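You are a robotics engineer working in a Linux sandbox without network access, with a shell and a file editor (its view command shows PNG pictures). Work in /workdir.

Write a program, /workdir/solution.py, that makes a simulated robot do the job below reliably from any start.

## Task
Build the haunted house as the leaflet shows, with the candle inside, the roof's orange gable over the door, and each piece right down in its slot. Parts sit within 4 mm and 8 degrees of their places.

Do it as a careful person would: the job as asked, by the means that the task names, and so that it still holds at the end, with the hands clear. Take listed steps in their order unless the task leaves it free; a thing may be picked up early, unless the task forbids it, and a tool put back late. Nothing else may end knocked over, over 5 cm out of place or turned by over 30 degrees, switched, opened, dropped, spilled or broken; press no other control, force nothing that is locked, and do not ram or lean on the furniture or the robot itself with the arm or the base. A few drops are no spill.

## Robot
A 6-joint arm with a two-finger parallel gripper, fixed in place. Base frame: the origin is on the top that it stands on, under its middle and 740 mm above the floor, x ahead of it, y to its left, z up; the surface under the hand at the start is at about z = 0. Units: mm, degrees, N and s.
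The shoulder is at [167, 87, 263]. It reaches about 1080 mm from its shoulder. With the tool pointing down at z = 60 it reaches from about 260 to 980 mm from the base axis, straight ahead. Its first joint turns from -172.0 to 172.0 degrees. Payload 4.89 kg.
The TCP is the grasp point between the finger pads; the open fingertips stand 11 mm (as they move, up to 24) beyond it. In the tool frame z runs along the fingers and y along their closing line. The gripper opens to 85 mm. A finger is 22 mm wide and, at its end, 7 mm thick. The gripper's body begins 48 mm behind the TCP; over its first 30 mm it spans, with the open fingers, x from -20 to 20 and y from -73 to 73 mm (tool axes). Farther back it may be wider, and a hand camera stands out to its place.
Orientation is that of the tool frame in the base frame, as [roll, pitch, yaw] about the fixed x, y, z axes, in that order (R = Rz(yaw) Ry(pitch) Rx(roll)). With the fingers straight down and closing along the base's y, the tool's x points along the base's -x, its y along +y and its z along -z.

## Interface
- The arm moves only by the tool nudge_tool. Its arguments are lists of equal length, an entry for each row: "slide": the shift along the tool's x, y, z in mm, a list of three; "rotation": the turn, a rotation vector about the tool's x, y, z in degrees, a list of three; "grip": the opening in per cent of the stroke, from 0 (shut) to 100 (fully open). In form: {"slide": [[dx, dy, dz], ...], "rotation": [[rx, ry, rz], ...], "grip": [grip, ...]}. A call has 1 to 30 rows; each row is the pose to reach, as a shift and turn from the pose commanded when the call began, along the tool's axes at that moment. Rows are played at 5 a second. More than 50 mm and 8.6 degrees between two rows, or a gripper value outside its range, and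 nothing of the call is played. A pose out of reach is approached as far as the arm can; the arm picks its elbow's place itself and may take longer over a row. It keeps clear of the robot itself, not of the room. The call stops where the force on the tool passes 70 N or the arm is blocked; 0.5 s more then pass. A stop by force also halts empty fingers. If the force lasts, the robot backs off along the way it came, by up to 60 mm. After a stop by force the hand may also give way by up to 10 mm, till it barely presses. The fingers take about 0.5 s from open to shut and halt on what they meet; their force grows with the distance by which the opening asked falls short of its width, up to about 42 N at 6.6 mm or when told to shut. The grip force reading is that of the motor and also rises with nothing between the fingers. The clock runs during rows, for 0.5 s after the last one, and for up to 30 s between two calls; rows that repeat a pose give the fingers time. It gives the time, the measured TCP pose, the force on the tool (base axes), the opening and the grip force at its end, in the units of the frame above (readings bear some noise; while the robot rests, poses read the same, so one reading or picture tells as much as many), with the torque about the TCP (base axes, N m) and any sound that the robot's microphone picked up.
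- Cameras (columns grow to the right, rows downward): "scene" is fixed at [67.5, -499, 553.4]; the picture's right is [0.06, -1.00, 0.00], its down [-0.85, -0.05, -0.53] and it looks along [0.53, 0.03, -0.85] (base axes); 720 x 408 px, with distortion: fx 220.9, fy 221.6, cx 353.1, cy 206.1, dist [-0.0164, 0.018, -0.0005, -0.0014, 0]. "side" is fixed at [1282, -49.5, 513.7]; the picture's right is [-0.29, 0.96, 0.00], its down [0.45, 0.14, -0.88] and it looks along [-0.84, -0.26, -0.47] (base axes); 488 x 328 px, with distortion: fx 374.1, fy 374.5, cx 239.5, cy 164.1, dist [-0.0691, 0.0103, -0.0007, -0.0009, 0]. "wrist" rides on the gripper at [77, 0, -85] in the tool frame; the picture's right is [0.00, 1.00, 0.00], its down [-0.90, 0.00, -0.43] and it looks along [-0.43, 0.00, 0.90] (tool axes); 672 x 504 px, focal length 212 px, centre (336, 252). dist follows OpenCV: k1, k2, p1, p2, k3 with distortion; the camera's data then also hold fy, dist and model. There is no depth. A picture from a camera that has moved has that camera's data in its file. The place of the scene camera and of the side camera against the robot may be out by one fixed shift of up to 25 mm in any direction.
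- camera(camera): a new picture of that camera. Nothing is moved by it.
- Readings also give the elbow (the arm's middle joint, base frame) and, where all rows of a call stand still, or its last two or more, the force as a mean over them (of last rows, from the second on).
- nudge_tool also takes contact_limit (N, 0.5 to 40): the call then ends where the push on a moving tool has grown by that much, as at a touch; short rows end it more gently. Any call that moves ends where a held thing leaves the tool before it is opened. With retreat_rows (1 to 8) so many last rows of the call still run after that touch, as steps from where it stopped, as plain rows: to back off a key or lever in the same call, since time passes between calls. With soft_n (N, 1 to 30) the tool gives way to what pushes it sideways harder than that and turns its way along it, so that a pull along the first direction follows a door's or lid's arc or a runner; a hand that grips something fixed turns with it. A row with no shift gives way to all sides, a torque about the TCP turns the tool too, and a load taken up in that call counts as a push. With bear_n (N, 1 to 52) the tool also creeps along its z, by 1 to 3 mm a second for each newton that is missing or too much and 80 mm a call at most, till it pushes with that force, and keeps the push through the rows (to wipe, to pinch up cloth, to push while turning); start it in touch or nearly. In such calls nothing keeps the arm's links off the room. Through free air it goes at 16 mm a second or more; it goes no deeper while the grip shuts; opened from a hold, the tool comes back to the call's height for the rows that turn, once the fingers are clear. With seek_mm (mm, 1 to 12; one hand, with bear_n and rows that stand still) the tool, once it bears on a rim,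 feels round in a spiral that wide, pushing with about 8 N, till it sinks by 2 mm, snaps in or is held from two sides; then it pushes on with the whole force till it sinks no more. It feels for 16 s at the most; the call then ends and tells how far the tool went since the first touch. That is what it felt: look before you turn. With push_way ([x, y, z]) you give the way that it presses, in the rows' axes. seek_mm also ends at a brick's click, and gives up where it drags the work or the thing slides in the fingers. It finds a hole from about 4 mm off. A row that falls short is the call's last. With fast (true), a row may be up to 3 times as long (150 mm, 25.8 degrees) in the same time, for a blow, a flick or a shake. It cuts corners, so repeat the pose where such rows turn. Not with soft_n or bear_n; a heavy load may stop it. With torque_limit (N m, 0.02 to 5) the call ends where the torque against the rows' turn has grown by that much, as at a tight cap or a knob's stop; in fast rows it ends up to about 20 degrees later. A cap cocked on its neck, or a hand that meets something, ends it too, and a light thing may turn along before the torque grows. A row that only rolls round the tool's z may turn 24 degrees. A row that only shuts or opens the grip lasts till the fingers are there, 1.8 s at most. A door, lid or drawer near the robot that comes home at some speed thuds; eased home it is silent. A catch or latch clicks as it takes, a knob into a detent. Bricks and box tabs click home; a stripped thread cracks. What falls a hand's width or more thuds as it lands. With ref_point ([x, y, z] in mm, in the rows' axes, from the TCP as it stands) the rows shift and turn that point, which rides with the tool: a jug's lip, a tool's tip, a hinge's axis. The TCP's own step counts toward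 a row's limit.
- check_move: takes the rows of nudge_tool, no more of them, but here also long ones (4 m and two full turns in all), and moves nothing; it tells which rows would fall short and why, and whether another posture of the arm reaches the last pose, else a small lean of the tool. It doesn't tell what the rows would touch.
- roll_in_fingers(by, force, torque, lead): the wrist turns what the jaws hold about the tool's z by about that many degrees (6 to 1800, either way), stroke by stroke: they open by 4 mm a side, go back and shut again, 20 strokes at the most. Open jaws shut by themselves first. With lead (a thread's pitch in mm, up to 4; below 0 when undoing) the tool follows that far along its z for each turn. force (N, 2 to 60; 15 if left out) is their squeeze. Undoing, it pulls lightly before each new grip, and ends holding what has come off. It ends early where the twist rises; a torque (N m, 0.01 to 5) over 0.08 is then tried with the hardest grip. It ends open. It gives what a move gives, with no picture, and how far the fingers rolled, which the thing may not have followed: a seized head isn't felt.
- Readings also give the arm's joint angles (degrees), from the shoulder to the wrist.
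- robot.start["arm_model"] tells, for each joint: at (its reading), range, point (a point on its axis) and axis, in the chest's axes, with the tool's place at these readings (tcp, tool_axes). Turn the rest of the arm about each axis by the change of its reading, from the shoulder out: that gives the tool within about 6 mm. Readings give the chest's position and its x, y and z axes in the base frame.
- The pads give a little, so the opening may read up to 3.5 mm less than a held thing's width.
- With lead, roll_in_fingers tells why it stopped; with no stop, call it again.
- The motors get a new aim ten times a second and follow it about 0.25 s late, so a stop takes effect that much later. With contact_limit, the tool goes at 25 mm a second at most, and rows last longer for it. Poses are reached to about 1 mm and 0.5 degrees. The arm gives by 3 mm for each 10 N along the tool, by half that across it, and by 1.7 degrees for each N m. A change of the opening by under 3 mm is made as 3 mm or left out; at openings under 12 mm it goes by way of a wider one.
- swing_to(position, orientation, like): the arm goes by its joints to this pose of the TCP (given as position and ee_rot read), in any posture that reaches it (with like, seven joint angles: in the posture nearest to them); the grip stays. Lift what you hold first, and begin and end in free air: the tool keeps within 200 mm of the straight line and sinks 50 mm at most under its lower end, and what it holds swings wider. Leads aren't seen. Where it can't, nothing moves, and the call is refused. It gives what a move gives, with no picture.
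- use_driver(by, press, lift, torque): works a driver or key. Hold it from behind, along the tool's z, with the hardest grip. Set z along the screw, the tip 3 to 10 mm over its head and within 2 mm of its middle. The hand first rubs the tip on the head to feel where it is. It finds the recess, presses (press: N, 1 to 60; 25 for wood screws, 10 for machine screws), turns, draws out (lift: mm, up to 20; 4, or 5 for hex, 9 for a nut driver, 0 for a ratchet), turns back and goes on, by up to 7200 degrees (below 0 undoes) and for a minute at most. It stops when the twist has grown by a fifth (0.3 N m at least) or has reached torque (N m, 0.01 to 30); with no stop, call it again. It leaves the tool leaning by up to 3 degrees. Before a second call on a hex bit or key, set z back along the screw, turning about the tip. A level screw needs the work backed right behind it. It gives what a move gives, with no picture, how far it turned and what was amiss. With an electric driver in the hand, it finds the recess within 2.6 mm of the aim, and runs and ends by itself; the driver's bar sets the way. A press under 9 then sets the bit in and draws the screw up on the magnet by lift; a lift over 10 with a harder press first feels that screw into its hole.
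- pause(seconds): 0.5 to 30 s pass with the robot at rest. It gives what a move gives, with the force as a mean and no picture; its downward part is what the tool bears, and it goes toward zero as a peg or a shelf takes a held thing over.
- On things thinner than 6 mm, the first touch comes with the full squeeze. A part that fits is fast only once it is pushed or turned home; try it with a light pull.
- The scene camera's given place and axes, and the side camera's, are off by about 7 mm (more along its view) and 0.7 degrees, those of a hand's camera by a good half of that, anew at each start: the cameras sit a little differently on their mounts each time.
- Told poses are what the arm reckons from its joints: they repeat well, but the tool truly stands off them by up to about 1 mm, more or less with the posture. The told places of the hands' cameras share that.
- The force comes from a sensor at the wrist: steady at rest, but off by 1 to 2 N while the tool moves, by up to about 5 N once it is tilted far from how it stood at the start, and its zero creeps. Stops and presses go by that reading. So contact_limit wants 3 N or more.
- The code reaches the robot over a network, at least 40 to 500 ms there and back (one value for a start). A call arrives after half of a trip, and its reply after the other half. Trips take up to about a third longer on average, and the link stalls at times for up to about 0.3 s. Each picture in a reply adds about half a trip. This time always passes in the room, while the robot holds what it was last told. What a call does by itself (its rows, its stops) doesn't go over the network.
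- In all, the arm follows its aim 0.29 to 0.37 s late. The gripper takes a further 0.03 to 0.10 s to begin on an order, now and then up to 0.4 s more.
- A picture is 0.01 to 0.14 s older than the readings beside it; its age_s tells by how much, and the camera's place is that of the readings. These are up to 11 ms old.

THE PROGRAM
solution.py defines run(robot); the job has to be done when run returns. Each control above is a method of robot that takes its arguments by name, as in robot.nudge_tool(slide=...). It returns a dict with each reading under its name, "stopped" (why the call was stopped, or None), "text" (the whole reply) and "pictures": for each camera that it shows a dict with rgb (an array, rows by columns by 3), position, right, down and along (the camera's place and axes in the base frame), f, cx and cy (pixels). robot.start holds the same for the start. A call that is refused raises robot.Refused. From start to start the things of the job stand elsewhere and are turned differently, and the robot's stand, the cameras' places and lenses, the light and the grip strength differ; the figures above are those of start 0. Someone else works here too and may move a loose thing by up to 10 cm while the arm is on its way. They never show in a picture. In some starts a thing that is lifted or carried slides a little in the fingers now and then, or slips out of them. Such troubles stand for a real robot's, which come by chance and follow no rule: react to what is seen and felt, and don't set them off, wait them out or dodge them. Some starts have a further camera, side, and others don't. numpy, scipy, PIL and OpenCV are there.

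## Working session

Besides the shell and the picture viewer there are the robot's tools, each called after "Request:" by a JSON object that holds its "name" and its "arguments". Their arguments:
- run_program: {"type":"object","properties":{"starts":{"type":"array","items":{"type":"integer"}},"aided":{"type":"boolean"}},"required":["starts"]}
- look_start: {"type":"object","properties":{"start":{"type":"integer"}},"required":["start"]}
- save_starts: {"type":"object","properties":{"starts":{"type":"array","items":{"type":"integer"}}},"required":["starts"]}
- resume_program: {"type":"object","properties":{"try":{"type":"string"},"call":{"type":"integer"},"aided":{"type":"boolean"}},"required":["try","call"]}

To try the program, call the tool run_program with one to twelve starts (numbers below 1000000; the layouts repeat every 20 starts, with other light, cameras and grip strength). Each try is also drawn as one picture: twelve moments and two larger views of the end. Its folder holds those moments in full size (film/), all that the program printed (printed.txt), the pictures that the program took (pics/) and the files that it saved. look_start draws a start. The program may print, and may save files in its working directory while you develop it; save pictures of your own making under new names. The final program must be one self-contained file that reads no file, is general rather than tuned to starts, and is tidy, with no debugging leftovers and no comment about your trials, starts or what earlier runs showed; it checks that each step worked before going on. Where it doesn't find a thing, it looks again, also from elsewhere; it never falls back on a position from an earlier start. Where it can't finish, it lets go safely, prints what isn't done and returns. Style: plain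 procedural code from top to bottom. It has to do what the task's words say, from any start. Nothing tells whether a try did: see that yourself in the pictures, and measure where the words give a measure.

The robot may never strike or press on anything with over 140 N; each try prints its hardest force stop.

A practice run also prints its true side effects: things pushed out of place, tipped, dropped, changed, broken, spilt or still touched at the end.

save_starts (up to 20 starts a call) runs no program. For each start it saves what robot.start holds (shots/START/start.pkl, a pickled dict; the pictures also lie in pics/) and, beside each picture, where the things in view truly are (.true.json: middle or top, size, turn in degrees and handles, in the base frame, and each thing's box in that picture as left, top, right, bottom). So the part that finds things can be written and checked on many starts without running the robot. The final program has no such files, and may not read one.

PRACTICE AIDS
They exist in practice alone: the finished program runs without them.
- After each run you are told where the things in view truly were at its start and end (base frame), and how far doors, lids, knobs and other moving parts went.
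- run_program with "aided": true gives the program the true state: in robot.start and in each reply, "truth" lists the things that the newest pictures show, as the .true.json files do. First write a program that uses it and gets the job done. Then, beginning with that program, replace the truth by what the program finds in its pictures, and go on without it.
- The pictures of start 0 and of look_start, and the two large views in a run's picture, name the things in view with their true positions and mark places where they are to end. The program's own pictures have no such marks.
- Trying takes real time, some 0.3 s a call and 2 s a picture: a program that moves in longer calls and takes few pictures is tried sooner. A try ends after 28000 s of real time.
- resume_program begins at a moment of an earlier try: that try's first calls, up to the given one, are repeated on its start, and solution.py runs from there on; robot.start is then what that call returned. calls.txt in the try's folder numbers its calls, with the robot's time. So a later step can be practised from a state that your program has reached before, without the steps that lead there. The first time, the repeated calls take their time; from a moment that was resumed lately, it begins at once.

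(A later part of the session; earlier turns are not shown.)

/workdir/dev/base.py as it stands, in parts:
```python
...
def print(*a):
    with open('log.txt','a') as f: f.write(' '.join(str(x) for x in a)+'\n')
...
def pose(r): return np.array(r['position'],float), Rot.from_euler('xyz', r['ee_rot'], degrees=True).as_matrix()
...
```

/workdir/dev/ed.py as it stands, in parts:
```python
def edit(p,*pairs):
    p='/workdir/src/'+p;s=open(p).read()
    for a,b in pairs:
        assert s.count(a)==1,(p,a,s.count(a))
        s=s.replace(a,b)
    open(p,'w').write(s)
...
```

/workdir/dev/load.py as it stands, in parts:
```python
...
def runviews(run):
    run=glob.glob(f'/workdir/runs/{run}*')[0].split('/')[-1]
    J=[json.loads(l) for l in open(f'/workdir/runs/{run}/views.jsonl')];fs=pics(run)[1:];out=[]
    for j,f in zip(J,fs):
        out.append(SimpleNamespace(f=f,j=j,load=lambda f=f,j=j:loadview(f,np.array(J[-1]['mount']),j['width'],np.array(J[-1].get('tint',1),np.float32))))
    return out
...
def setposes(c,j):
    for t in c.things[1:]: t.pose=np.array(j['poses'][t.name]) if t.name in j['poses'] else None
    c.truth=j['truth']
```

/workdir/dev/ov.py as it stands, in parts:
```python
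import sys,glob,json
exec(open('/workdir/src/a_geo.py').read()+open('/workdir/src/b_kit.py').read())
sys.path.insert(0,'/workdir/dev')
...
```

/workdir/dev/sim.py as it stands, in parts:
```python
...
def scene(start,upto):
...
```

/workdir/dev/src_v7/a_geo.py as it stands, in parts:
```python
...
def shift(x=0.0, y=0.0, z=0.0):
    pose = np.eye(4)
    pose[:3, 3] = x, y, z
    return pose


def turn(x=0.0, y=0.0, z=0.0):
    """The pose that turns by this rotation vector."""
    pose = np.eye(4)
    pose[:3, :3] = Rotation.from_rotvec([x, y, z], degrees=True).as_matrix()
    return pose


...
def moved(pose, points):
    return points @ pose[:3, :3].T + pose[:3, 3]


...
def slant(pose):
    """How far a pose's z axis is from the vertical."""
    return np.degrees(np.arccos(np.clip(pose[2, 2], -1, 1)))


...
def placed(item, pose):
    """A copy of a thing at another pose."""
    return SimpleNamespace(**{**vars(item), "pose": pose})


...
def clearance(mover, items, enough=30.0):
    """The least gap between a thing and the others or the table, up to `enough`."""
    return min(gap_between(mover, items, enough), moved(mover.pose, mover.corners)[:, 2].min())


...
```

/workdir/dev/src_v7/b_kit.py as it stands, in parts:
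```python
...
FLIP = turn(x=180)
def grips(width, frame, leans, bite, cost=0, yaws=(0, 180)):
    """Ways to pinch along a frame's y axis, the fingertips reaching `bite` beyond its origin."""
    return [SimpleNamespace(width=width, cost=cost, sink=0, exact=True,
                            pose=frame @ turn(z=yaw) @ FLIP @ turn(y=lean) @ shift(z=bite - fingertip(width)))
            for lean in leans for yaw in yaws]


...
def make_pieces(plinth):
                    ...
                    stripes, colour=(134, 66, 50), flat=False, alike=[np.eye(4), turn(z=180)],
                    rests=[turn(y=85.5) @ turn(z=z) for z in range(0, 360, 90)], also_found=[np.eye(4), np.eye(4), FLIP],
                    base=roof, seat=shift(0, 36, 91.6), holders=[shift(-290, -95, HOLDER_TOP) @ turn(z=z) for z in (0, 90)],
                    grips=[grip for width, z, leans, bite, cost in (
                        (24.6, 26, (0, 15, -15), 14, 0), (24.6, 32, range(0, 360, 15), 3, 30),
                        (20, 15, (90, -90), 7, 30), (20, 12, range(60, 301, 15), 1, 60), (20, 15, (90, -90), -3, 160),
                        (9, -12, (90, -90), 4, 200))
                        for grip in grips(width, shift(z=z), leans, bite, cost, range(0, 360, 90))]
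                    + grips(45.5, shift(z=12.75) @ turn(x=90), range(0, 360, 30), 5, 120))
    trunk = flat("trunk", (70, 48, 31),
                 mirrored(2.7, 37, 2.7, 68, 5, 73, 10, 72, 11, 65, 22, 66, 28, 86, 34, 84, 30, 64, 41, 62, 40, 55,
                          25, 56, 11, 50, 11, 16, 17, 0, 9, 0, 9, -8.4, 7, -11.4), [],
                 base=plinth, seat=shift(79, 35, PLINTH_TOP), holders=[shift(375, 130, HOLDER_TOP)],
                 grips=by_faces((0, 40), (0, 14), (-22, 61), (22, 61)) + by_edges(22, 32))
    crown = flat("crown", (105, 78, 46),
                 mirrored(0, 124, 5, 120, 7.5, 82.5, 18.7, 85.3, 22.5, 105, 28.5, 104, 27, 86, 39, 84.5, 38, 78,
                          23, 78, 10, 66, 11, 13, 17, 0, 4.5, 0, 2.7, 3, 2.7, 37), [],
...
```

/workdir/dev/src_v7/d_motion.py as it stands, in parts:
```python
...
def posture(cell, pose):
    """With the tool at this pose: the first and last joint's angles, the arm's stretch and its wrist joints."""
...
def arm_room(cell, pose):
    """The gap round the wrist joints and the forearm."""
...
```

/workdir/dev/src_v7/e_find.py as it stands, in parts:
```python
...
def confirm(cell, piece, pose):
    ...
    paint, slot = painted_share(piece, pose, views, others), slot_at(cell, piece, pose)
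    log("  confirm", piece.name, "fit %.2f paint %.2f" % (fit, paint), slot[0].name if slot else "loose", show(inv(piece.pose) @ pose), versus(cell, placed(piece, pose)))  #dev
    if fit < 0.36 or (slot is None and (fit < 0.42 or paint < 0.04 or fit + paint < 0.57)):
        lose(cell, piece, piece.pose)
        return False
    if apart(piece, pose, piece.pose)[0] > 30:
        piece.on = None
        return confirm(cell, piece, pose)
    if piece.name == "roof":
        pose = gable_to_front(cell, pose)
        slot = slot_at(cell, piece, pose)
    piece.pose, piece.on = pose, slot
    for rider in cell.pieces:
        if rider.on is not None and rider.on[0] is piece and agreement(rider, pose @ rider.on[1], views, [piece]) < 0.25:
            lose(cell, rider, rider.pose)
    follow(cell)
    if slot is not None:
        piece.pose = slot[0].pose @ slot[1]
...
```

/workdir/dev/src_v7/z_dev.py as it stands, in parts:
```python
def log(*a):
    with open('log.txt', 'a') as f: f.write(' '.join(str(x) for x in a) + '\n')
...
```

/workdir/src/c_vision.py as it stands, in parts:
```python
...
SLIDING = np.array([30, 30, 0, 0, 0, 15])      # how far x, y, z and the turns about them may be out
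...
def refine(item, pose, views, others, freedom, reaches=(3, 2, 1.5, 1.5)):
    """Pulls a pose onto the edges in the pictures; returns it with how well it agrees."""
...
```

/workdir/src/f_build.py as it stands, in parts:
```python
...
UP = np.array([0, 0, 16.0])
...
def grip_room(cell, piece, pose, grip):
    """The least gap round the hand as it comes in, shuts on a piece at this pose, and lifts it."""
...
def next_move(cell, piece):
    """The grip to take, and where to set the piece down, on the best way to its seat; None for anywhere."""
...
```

View /workdir/runs/032_start198/film.png

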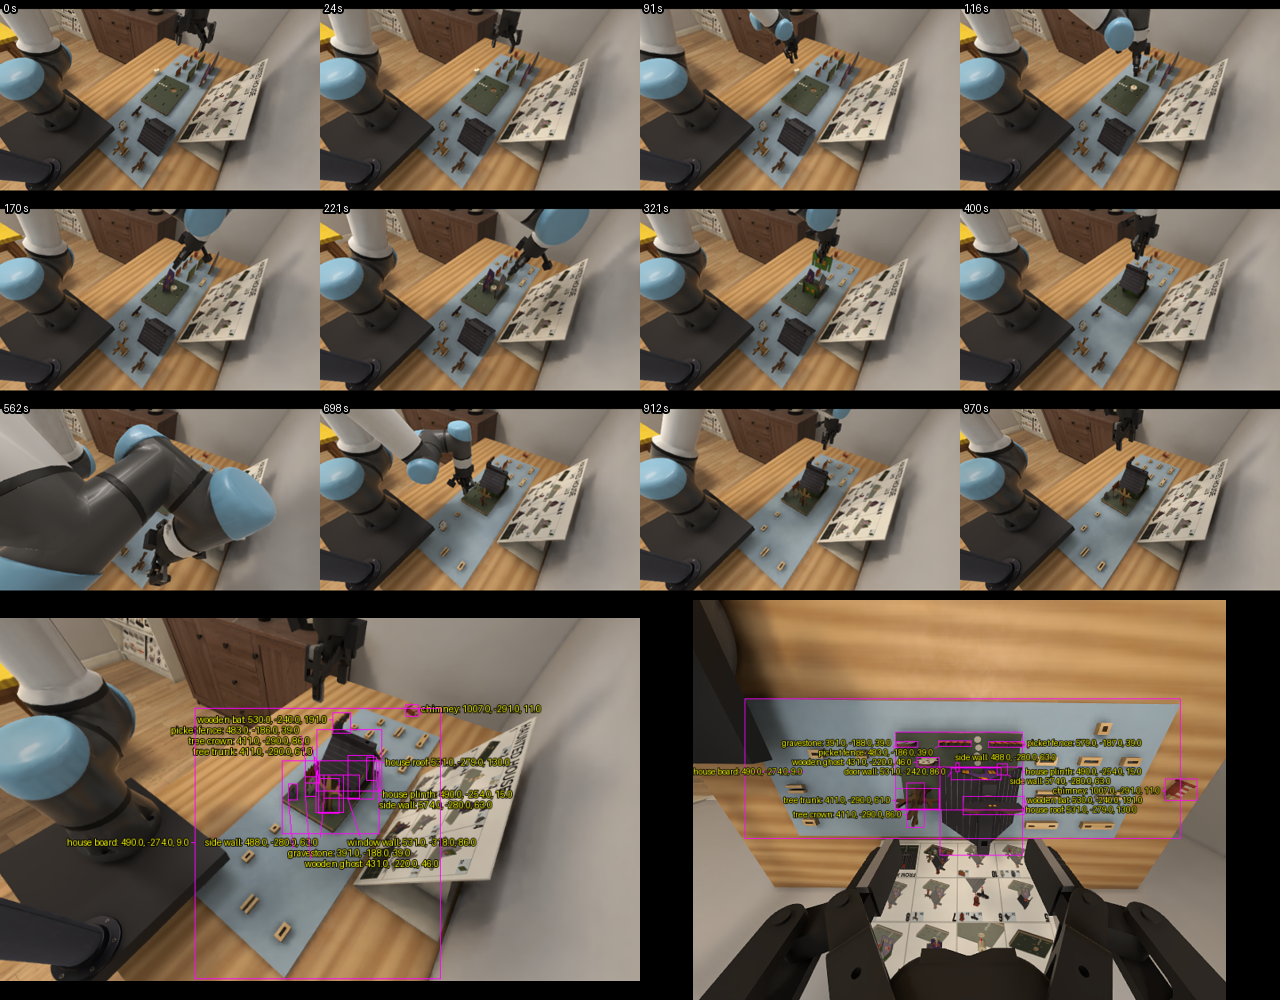

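```bash
cd /workdir; grep -n -B6 -A6 "70 N" runs/032_start142/log.txt | cut -c1-260; grep -n -B3 -A1 "did not get" runs/032_start142/log.txt | cut -c1-200; cat dev/sim.py; sed -n 111,121p runs/032_start198/log.txt | cut -c1-200
```

```text
202-  inspect bat 0.42 share 1.23 True err [ 0.1 -0.4  0.4] yaw -0.0 tilt 0/0
203-  inspect chimney 0.63 share 1.14 True err [-0.2 -0.2 -0.4] yaw -1.0 tilt 0/0
204-TRUNK
205-  confirm trunk fit 0.62 paint 0.85 loose (-1.2 -0.4 6.7 | -0.3 0.6 0.4) err [-0.3 -0.7 -2. ] yaw 179.7 tilt 90/90
206-  plan trunk tested 489 4 [(20, 655, 9, 'table', 'w21', 'lean 1 0', 'room 2.3 4.0'), (9, 961, 0, 'seat', 'w67', 'lean 45 45', 'room 4.0 7.7')]
207-  hover trunk 0.68 (-0.2 -0.0 -0.1 | 0.0 -0.0 -0.0)
208:   stopped F=[0.5, -0.1, -0.4] w=21.9 g=25 STOP stopped in row 1: the force on the tool passed its limit at 70 N (the readings are from after the stop); the commanded pose is now the measured one
209-  shut F=[0.5, -0.1, -0.4] w=21.9 g=25 STOP off (0.5 -1.1 -1.7 | -0.3 0.1 0.2)
210-  gripped SLID d=[ 0.1  0.8 -2. ] tilt 90/90 w=21.9 fit 0.46
211-  over seat SLID d=[ 0.4  0.1 -2.5] tilt 90/89 w=21.9
212-  slide (-0.9 0.0 1.1 | 0.0 -0.2 -0.0) 128 0.50 0.48
213-  measured SLID d=[ 0.4  0.1 -2.5] tilt 90/89 w=21.9
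214-  gap -1.9 (-0.1 -0.0 1.9 | -0.2 -0.1 0.0) F=[0.8, 0.1, 1.1] w=21.9 g=26 STOP
186-  plan trunk tested 103 2 [(20, 924, 1, 'seat', 'w67', 'lean 45 45', 'room 2.5 4.6')]
187-  hover trunk 0.56 (0.0 -0.0 -0.2 | -0.0 0.0 0.0)
188-  shut F=[-2.0, -1.4, 11.3] w=62.4 g=20 off (2.5 0.2 -1.6 | -0.0 0.3 0.1)
189:SETBACK the fingers did not get the trunk
190-   update plinth 0.81 (-0.0 -0.1 0.0 | 0.0 0.0 -0.0) err [-0.8 -0.5  0. ] yaw -0.0 tilt 0/0
--
196-  plan trunk tested 134 2 [(20, 937, 0, 'seat', 'w67', 'lean 45 45', 'room 1.4 4.6')]
197-  hover trunk 0.6 (0.0 0.0 -1.0 | 0.0 -0.0 0.0)
198-  shut F=[-4.9, 3.3, 11.6] w=63.2 g=20 off (2.6 0.2 -1.6 | -0.1 0.4 -0.2)
199:SETBACK the fingers did not get the trunk
200-   update plinth 0.78 (-0.2 0.0 0.0 | 0.0 0.0 0.0) err [-0.6 -0.3  0. ] yaw -0.0 tilt 0/0
__name__='x'
exec(open('/workdir/dev/load.py').read())
import pickle
def log(*a): pass
def reachable(cell,stops): return all(within_range(cell,s) for s in stops)
LAY={0:(490,-254,180),3:(440,-304,180),5:(490,-304,180),2:(491,61,-135),12:(455,25,-135)}
def scene(start,upto):
    st=pickle.load(open(f'/workdir/shots/{start}/start.pkl','rb'));c=newcell();c.arm=measure_arm(st);c.tool=tool_pose(st);c.width=c.opening=85;c.camera=CAM
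    T={}
    for f in glob.glob(f'/workdir/shots/{start}/pics/*.true.json'):
        J=json.load(open(f));T.update({t['name']:t for t in (J if isinstance(J,list) else J['things'])})
    t=T['house plinth'];c.plinth.pose=c.board.pose=c.leaflet.pose=shift(*t['centre'][:2])@turn(z=t['yaw'])
    c.rest=c.plinth.pose@shift(0,-30,300)@turn(z=-90)@FLIP
    for p in c.pieces: p.on,p.failed,p.lost_at=((c.board,p.holders[0]) if p.flat else None),[],None
    for n,k in (('candle','flameless candle'),('roof','house roof'),('chimney','chimney')):
        t=T[k];p=c.by[n];r=p.rests[2] if t['tilt']>45 else p.rests[0]
        p.pose=shift(*t['centre'][:2],floor_heights(c.things[1:4],np.array([t['centre']]))[0])@turn(z=t['yaw'])@r
    for p in c.pieces:
        if p.name==upto: break
        p.on=(p.base,p.seat)
    follow(c);return c
def ears(P):
    P=[tuple(p) for p in P];out=[];cr=lambda a,b,c:(b[0]-a[0])*(c[1]-a[1])-(b[1]-a[1])*(c[0]-a[0])
    if all(cr(P[i-2],P[i-1],P[i])>=-1e-9 for i in range(len(P))): return [np.array(P)]
    while len(P)>3:
        c=[]
        for i in range(len(P)):
            a,b,d=P[i-2],P[i-1],P[i]
            if cr(a,b,d)>=-1e-9 and not any(cr(a,b,q)>=-1e-9 and cr(b,d,q)>=-1e-9 and cr(d,a,q)>=-1e-9 for q in P if q not in(a,b,d)): c.append((norm(np.subtract(a,d)),i))
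        i=min(c)[1]
        if cr(P[i-2],P[i-1],P[i])>1e-6: out.append(np.array([P[i-2],P[i-1],P[i]]))
        P.pop(i-1)
    return out+([np.array(P)] if abs(cr(*P))>1e-6 else [])
def body(item,k,free,assets):
    g=''
    for s in item.solids:
        n=len(s.corners)//2
        for T in ears(np.delete(s.corners[:n],s.axis,1)):
            V=np.vstack([np.insert(T,s.axis,l,1) for l in (s.low[s.axis],s.high[s.axis])])/1000
            assets.append(f'<mesh name="m{len(assets)}" vertex="{" ".join(map(str,V.ravel()))}"/>');g+=f'<geom type="mesh" mesh="m{len(assets)-1}"/>'
    q=Rotation.from_matrix(item.pose[:3,:3]).as_quat()[[3,0,1,2]]
    return f'<body pos="{" ".join(map(str,item.pose[:3,3]/1000))}" quat="{" ".join(map(str,q))}">{"<freejoint/>" if free else ""}{g}</body>'
def fall(c,p,pose,v=(0,0,0),w=(0,0,0),extra=()):
    import mujoco
    A=[];B=body(placed(p,pose),0,True,A)+''.join(body(t,0,False,A) for t in [*surroundings(c,p),*extra])
    m=mujoco.MjModel.from_xml_string(f'<mujoco><option timestep="0.0005" cone="elliptic"/><default><geom density="600" friction="0.5 0.005 0.0005" condim="6" solref="0.003 0.7"/></default><asset>{"".join(A)}</asset><worldbody><geom type="plane" size="3 3 1"/>{B}</worldbody></mujoco>')
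    d=mujoco.MjData(m);d.qvel[:3]=np.array(v)/1000;d.qvel[3:6]=w
    for i in range(8):
        mujoco.mj_step(m,d,800)
        if abs(d.qvel).max()<0.02: break
    T=shift(*d.qpos[:3]*1000);T[:3,:3]=Rotation.from_quat(d.qpos[[4,5,6,3]]).as_matrix();return T
def draw(c,extra=(),eye=(150,-330,330),at=(0,0,30),size=(520,390),f=480,mark=None,K=None):
    K=c.board.pose if K is None else K;e,a=moved(K,np.array(eye,float)),moved(K,np.array(at,float));z=(a-e)/norm(a-e);x=np.cross(z,[0,0,1]);x/=norm(x)
    P=np.eye(4);P[:3]=np.column_stack([x,np.cross(z,x),z,e]);v=SimpleNamespace(pose=P,focal=f,centre=np.array(size)/2,size=np.array(size))
    im=np.full((size[1],size[0],3),255,'uint8');items=[t for t in surroundings(c) if t.name!='leaflet']+list(extra)
    for t in items:
        pts,uv,n=seen_edges(t,t.pose,v,[o for o in items if o is not t]);d=n[:,::-1]*[1,-1]*2
        col=(255,0,0) if t is mark else (0,0,255) if t.name=='hand' else (90,90,90)
        for u,dd in zip(uv,d): cv2.line(im,tuple(((u-dd)*16).astype(int)),tuple(((u+dd)*16).astype(int)),col,1,cv2.LINE_AA,4)
    return im
     short: [ 951. -226.  123.] row 4, 5 (row 4: joint 3 at its end (1 is at the shoulder); short by 15.0 mm and 14.0 degrees; another posture of the arm reaches the last pose)
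     short: [ 951. -226.  123.] row 9, 10 (row 9: joint 3 at its end (1 is at the shoulder); short by 21.0 mm and 0.0 degrees; another posture of the arm reaches the last pose)
  plan chimney tested 22 8 [(38, 9, 1, 'seat', 'w24', 'lean 16 15', 'room 8.0 8.0')]
  hover chimney 0.18 (-2.1 0.3 0.0 | 0.0 0.0 -0.0)
SETBACK the chimney is no longer where it was
   update plinth 0.87 (0.0 0.0 0.0 | 0.0 0.0 -0.1) err [ 0.2 -0.3  0. ] yaw -0.1 tilt 0/0
  inspect roof 0.75 share 1.33 True err [0.2 0.6 0.1] yaw -0.1 tilt 0/0
  inspect bat 0.48 share 1.23 True err [0.2 0.6 0.4] yaw -0.1 tilt 0/0
CHIMNEY
  confirm chimney fit 0.75 paint 0.45 loose (-84.0 -40.8 -0.1 | 18.7 84.1 -21.5) err [ 0.2 -0.7  0.4] yaw 164.1 tilt 85/85
  confirm chimney fit 0.75 paint 0.43 loose (-0.2 -0.3 0.1 | -0.3 -0.3 -0.4) err [ 0.4 -0.7  0.7] yaw 161.1 tilt 85/85
```

```bash
cd /workdir; export OMP_NUM_THREADS=1 OPENBLAS_NUM_THREADS=1; grep -h "confirm.*loose" runs/02[5-9]*/log.txt runs/03*/log.txt | grep "tilt [89][0-9]/\(89\|90\|91\)" | grep -v "chimney\|roof\|candle" | sed 's/.*confirm \(.*\) fit.*err \[\(.*\)\].*tilt/\1 \2/' | awk '{printf "%s:%s(%s) ", $(NF-4), $(NF-1), $NF}'; echo; grep -h -B1 "  shut" runs/02[5-9]*/log.txt runs/03*/log.txt | grep shut | awk -F'[][,]' '($4>6||$4<-6)' | cut -c1-120
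cat > dev/t25.py <<'E'
exec(open('/workdir/dev/sim.py').read())
V=runviews('032_start198');c=scene(18,'chimney');p=c.by['chimney']
j=[v.j for v in V if 'chimney' in v.j['poses'] and v.j['poses']['chimney'][0][3]>980][-1];setposes(c,j);p.on=None;p.tried=[];p.ways=[UP]
print(p.pose.round(2))
for i,g in enumerate(p.grips):
    t=p.pose@g.pose
    if slant(t)>105:
        q=posture(c,t)
        if q.stretch<1.0 and abs(t[2,1])<.5: print(i,g.width,'lean %.0f stretch %.3f last %.0f room %.1f arm %.0f'%(180-slant(t),q.stretch,q.last,grip_room(c,p,p.pose,g),arm_room(c,t)),t[:3,2].round(2))
E
python dev/t25.py
```

```text
ghost:1.1(90/90) ghost:0.2(90/90) ghost:1.(90/90) ghost:0.5(90/90) ghost:0.6(90/90) ghost:0.4(91/90) ghost:1.2(90/90) wall:-0.3(90/90) wall:0.(91/90) wall:-0.(91/90) wall:-0.1(91/90) wall:0.2(90/90) wall:-0.2(90/90) wall:-0.7(91/90) wall:0.1(90/90) wall:0.6(90/90) wall:0.3(90/90) wall:0.4(90/90) wall:-0.2(90/90) wall:-0.4(92/90) wall:0.4(90/90) bat:-0.4(89/90) trunk:-0.7(91/90) trunk:-1.(89/90) trunk:-0.5(90/90) crown:0.1(92/90) crown:-3.2(90/90) crown:-0.4(90/90) gravestone:0.3(90/90) ghost:-0.1(89/90) ghost:-0.2(90/90) ghost:-0.1(89/90) ghost:-0.2(90/90) ghost:-0.3(90/90) ghost:-0.6(89/90) ghost:0.1(89/90) ghost:-0.2(90/90) ghost:-0.1(89/90) fence:-0.3(90/90) fence:0.2(90/90) fence:0.2(90/90) fence:-0.3(90/90) fence:0.5(90/90) fence:0.4(90/90) fence:-0.6(90/90) fence:-0.4(91/90) fence:-0.1(91/90) fence:-0.7(91/90) fence:0.3(91/90) fence:-0.(91/90) wall:-0.4(91/90) wall:-0.1(91/90) wall:0.7(92/90) wall:0.3(91/90) wall:-0.3(90/90) wall:0.2(90/90) wall:0.4(90/90) wall:0.3(90/90) wall:0.2(90/90) wall:0.1(90/90) bat:-0.2(89/90) bat:-1.1(93/90) bat:-0.2(91/90) bat:0.1(91/90) bat:-0.8(90/90) bat:-0.4(90/90) bat:-0.9(90/90) trunk:0.3(91/90) crown:0.5(91/90) ghost:0.9(90/90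) ghost:0.9(90/90) ghost:1.2(90/90) ghost:-0.5(90/90) fence:0.3(90/90) fence:0.3(90/90) fence:0.3(90/90) fence:-0.1(90/90) fence:0.2(90/90) fence:0.7(90/90) bat:-0.7(89/90) ghost:0.5(90/90) fence:0.3(91/90) wall:-0.2(90/90) wall:-0.5(90/90) wall:0.1(90/90) bat:-1.(89/90) bat:-0.1(90/90) bat:-0.8(89/90) ghost:-0.2(89/90) fence:-0.1(90/90) fence:-0.5(90/90) bat:-0.2(91/90) ghost:0.5(90/90) ghost:-0.7(90/90) ghost:-0.2(90/90) ghost:0.3(91/90) ghost:-0.1(90/90) ghost:-0.2(90/90) fence:0.8(90/90) bat:-0.7(89/90) ghost:-0.9(90/90) fence:-0.6(90/90) wall:-0.1(90/90) wall:-0.1(90/90) wall:-0.2(92/90) wall:0.3(90/90) fence:-0.4(89/90) fence:-0.8(90/90) fence:-0.6(90/90) ghost:-0.6(89/90) ghost:-0.(90/90) fence:-0.8(90/90) wall:-0.5(90/90) wall:-0.7(91/90) wall:-0.4(90/90) crown:-1.1(90/90) crown:-0.9(90/90) crown:-0.8(90/90) crown:-1.2(90/90) crown:-0.9(90/90) crown:-0.9(90/90) crown:-0.9(90/90) trunk:-1.5(90/90) trunk:-2.1(90/90) trunk:-2.(90/90) trunk:-0.7(90/90) 
  shut F=[-2.0, 1.3, 7.9] w=65.3 g=1 off (-1.2 0.7 -1.9 | -0.3 0.0 -0.0)
  shut F=[3.0, -1.6, 9.6] w=62.4 g=30 off (1.2 1.4 -1.9 | -0.3 0.3 0.2)
  shut F=[-0.4, -2.4, 7.2] w=15.6 g=0 off (-0.2 -0.4 -2.6 | -0.0 0.4 0.0)
  shut F=[-0.7, -3.0, 7.1] w=70.0 g=33 off (0.3 -0.1 -0.3 | -0.2 -0.2 0.2)
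  shut F=[-2.0, -1.4, 11.3] w=62.4 g=20 off (2.5 0.2 -1.6 | -0.0 0.3 0.1)
  shut F=[-4.9, 3.3, 11.6] w=63.2 g=20 off (2.6 0.2 -1.6 | -0.1 0.4 -0.2)
[[ 6.00000e-02 -9.50000e-01  3.10000e-01  1.00343e+03]
 [ 8.00000e-02  3.20000e-01  9.50000e-01 -3.03720e+02]
 [-1.00000e+00 -3.00000e-02  9.00000e-02  1.04900e+01]
 [ 0.00000e+00  0.00000e+00  0.00000e+00  1.00000e+00]]
208 45.5 lean 32 stretch 0.934 last 175 room -1.1 arm 9 [ 0.53 -0.09 -0.85]
210 45.5 lean 62 stretch 0.901 last -180 room -26.2 arm -52 [ 0.85 -0.24 -0.47]
215 45.5 lean 62 stretch 0.901 last 0 room -26.2 arm -52 [ 0.85 -0.24 -0.47]
217 45.5 lean 32 stretch 0.934 last -5 room -1.1 arm 9 [ 0.53 -0.09 -0.85]
```

```bash
cd /workdir; export OMP_NUM_THREADS=1 OPENBLAS_NUM_THREADS=1; sed -i 's/p.on,p.failed,p.lost_at/p.on,p.tried,p.lost_at/' dev/sim.py; cat > dev/t26.py <<'E'
exec(open('/workdir/dev/sim.py').read())
c=scene(18,'chimney')
for z in (106,166,250,300): print(z,[round(posture(c,shift(952,-226,z)@turn(z=a)@FLIP).stretch,3) for a in (0,90,180,270)])
for s in range(20):
    c=scene(s,'candle');print(s,*[ (n,moved(c.by[n].pose,c.by[n].middle).round(),round(norm(moved(c.by[n].pose,c.by[n].middle)[:2]))) for n in ('candle','chimney','roof')])
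E
python dev/t26.py; grep -h "joint 3 at its end" runs/03*/log.txt | sed 's/row.*short by/ /; s/and.*//' | sort -u | awk 'NR%6==0' | head -20
```

```text
106 [np.float64(0.998), np.float64(0.998), np.float64(0.998), np.float64(0.998)]
166 [np.float64(1.008), np.float64(1.008), np.float64(1.008), np.float64(1.008)]
250 [np.float64(1.031), np.float64(1.031), np.float64(1.031), np.float64(1.031)]
300 [np.float64(1.049), np.float64(1.049), np.float64(1.049), np.float64(1.049)]
0 ('candle', array([533., -99.,  24.]), 542) ('chimney', array([ 736., -146.,   17.]), 750) ('roof', array([ 255., -359.,   52.]), 440)
1 ('candle', array([ 563., -127.,   30.]), 577) ('chimney', array([ 746., -176.,   17.]), 766) ('roof', array([ 255., -359.,   52.]), 440)
2 ('candle', array([536., 298.,  30.]), 613) ('chimney', array([748., 467.,  11.]), 882) ('roof', array([ 399., -180.,   52.]), 438)
3 ('candle', array([ 490., -183.,   30.]), 523) ('chimney', array([ 737., -124.,   11.]), 747) ('roof', array([ 205., -409.,   52.]), 457)
4 ('candle', array([ 636., -167.,   30.]), 658) ('chimney', array([ 728., -148.,   11.]), 743) ('roof', array([ 205., -409.,   52.]), 457)
5 ('candle', array([ 614., -155.,   24.]), 633) ('chimney', array([ 931., -192.,   11.]), 951) ('roof', array([ 255., -409.,   52.]), 482)
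6 ('candle', array([710., -98.,  24.]), 717) ('chimney', array([ 733., -192.,   17.]), 758) ('roof', array([ 255., -359.,   52.]), 440)
7 ('candle', array([ 595., -134.,   30.]), 610) ('chimney', array([822., -53.,  11.]), 824) ('roof', array([ 255., -359.,   52.]), 440)
8 ('candle', array([ 688., -136.,   30.]), 701) ('chimney', array([ 876., -137.,   17.]), 887) ('roof', array([ 255., -359.,   52.]), 440)
9 ('candle', array([ 596., -151.,   24.]), 615) ('chimney', array([ 760., -181.,   17.]), 781) ('roof', array([ 205., -409.,   52.]), 457)
10 ('candle', array([ 708., -122.,   30.]), 718) ('chimney', array([789., -70.,  11.]), 792) ('roof', array([ 255., -359.,   52.]), 440)
11 ('candle', array([ 550., -178.,   30.]), 578) ('chimney', array([ 881., -187.,   11.]), 901) ('roof', array([ 185., -396.,   52.]), 437)
12 ('candle', array([439., 222.,  24.]), 492) ('chimney', array([632., 312.,  17.]), 705) ('roof', array([ 343., -224.,   52.]), 410)
13 ('candle', array([714., -59.,  24.]), 716) ('chimney', array([ 902., -134.,   17.]), 912) ('roof', array([ 255., -359.,   52.]), 440)
14 ('candle', array([ 713., -100.,   24.]), 720) ('chimney', array([ 867., -181.,   17.]), 886) ('roof', array([ 255., -359.,   52.]), 440)
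15 ('candle', array([520., -99.,  24.]), 529) ('chimney', array([776., -68.,  11.]), 779) ('roof', array([ 261., -339.,   52.]), 428)
16 ('candle', array([570., -99.,  24.]), 579) ('chimney', array([ 912., -222.,   17.]), 939) ('roof', array([ 255., -359.,   52.]), 440)
17 ('candle', array([ 720., -155.,   30.]), 736) ('chimney', array([835., -72.,  11.]), 838) ('roof', array([ 255., -359.,   52.]), 440)
18 ('candle', array([ 610., -101.,   24.]), 618) ('chimney', array([ 952., -226.,   11.]), 978) ('roof', array([ 255., -359.,   52.]), 440)
19 ('candle', array([689., -99.,  24.]), 696) ('chimney', array([ 849., -178.,   17.]), 867) ('roof', array([ 255., -359.,   52.]), 440)
     short: [ 726. -295.  103.]   7.0 mm 
     short: [ 951. -226.  123.]   15.0 mm 
     short: [ 952. -226.  106.]   21.0 mm 
```

```bash
cd /workdir; export OMP_NUM_THREADS=1 OPENBLAS_NUM_THREADS=1; cat > dev/t27.py <<'E'
exec(open('/workdir/dev/sim.py').read())
def reachable(cell,stops): return all(slant(s)>100 and abs(posture(cell,s).last)<170 and posture(cell,s).stretch<1.0 for s in stops)
c=scene(18,'chimney');p=c.by['chimney'];c.tool=c.rest
for r in (1000,1040,1080):
  for k,rest in ((0,p.rests[0]),(1,p.also_found[0]),(2,p.also_found[2])):
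    out=[]
    for yaw in range(0,360,20) if k==0 else range(0,90,15):
        p.pose=turn(z=-14)@shift(r)@turn(z=yaw)@rest
        try: g,pl=next_move(c,p);out.append('%d/%d%s'%(p.grips[g].width,180-slant(p.pose@p.grips[g].pose),'' if pl else 'L'))
        except Setback as e: out.append('--')
    print(r,k,*out,flush=True)
E
time python dev/t27.py
```

```text
1000 0 24/19 24/19 24/19 20/19 -- -- 24/25 24/25 24/25 24/25 24/25 24/25 24/25 -- -- 24/19 24/19 24/19
1000 1 24/15 24/15 24/15 24/15 24/15 24/15
1000 2 20/15L 20/45 20/59 20/45 20/45 20/15L
1040 0 20/19 20/19 24/34 -- -- -- 24/40 24/25 24/25 24/25 24/25 24/25 24/40 -- -- 20/49 24/34 20/19
1040 1 24/15 24/30 24/30 24/30 24/30 24/30
1040 2 20/15L 20/30L 20/45 20/45 20/45 20/30L
1080 0 -- -- -- -- -- -- -- 24/40 24/25 24/25 24/25 24/40 -- -- -- -- 20/49 20/34
1080 1 24/30 24/30 24/45 -- 24/45 24/30
1080 2 20/30L 20/30L -- -- 20/45 20/30L
real	1m8.296s
user	1m8.066s
sys	0m0.056s
```

```bash
cd /workdir; export OMP_NUM_THREADS=1 OPENBLAS_NUM_THREADS=1; python - <<'E'
exec(open('dev/ed.py').read())
edit('b_kit.py',("""+ grips(45.5, shift(z=12.75) @ turn(x=90), range(0, 360, 30), 5, 120))""","""+ [grip for bite, cost in ((5, 120), (0, 160))
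                       for grip in grips(45.5, shift(z=12.75) @ turn(x=90), range(0, 360, 15), bite, cost)])"""))
E
time python dev/t27.py
```

```text
1000 0 24/19 24/19 24/19 20/19 45/15 45/15 24/25 24/25 24/25 24/25 24/25 24/25 24/25 45/15 45/15 24/19 24/19 24/19
1000 1 24/15 24/15 24/15 24/15 24/15 24/15
1000 2 20/15L 20/45 20/59 20/45 20/45 20/15L
1040 0 20/19 20/19 24/34 45/15 45/15 45/30 24/40 24/25 24/25 24/25 24/25 24/25 24/40 45/30 45/15 45/15 24/34 20/19
1040 1 24/15 24/30 24/30 24/30 24/30 24/30
1040 2 20/15L 20/30L 20/45 20/45 20/45 20/30L
1080 0 -- -- -- 45/30 -- -- -- 24/40 24/25 24/25 24/25 24/40 -- 45/30 -- -- 20/49 20/34
1080 1 24/30 24/30 24/45 -- 24/45 24/30
1080 2 20/30L 20/30L -- -- 20/45 20/30L
real	1m23.477s
user	1m23.407s
sys	0m0.040s
```

```bash
cd /workdir; export OMP_NUM_THREADS=1 OPENBLAS_NUM_THREADS=1; python - <<'E'
exec(open('dev/ed.py').read())
edit('e_find.py',("""    if piece.name == "roof":
        pose = gable_to_front""","""    sunk = -clearance(placed(piece, pose), [cell.board, cell.plinth], 5)
    if slot is None and 1 < sunk < 4:
        log("  sunk %.1f" % sunk)  #dev
        pose = refine(piece, shift(z=sunk - 0.5) @ pose, views, others, SLIDING)[0]
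    if piece.name == "roof":
        pose = gable_to_front"""))
E
python build.py dev "DROPS=['crown','roof','left wall','trunk','bat']" "LAYS=['chimney']"; grep -h "slide\|SLID" runs/032*/log.txt | grep -B1 -A1 "^  slide" | grep -A2 "over seat SLID" | cut -c1-120 | head -50
```

```text
1670 lines
  over seat SLID d=[-0.7  0.4  5.8] tilt 0/0 w=4.8
  measured SLID d=[-0.7  0.4  5.8] tilt 0/0 w=4.8
  slide (-0.0 -0.0 -0.0 | -0.0 0.0 0.0) 222 0.76 0.76
  over seat SLID d=[-2.2 -0.3  9.8] tilt 0/0 w=4.8
  measured SLID d=[-2.2 -0.3  9.8] tilt 0/0 w=4.8
  slide (-0.2 0.0 0.4 | 0.0 -0.4 0.0) 151 0.59 0.59
--
  over seat SLID d=[ 0.4  0.1 -2.5] tilt 90/89 w=21.9
  slide (-0.9 0.0 1.1 | 0.0 -0.2 -0.0) 128 0.50 0.48
  measured SLID d=[ 0.4  0.1 -2.5] tilt 90/89 w=21.9
  over seat SLID d=[-1.   0.7 -1.7] tilt 0/1 w=21.9
  slide (-2.7 0.0 -0.5 | -0.0 2.7 0.0) 101 0.51 0.45
  measured SLID d=[-1.   0.7 -1.7] tilt 0/1 w=21.9
--
  over seat SLID d=[ 0.2 -0.6  1.8] tilt 0/4 w=4.8
  measured SLID d=[ 0.2 -0.6  1.8] tilt 0/4 w=4.8
  slide (-0.2 0.0 0.1 | 0.0 0.3 -0.0) 61 0.61 0.59
--
  over seat SLID d=[-1.5  0.3 -1.6] tilt 0/1 w=35.3
  slide (-0.2 -0.0 0.0 | 0.0 0.5 0.0) 97 0.63 0.62
  measured SLID d=[-1.5  0.3 -1.6] tilt 0/1 w=35.3
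--
  over seat SLID d=[-0.4  0.1  5.2] tilt 0/0 w=18.0
  slide (-0.0 0.0 5.3 | 0.0 -0.1 0.0) 203 0.68 0.20
  slide (0.2 0.0 0.1 | -0.0 -0.5 -0.0) 100 0.58 0.58
--
  over seat SLID d=[ 0.1 -0.5  5. ] tilt 0/0 w=4.8
  measured SLID d=[ 0.1 -0.5  5. ] tilt 0/0 w=4.8
  slide (0.2 0.0 -0.1 | -0.0 -0.1 -0.0) 209 0.67 0.67
```

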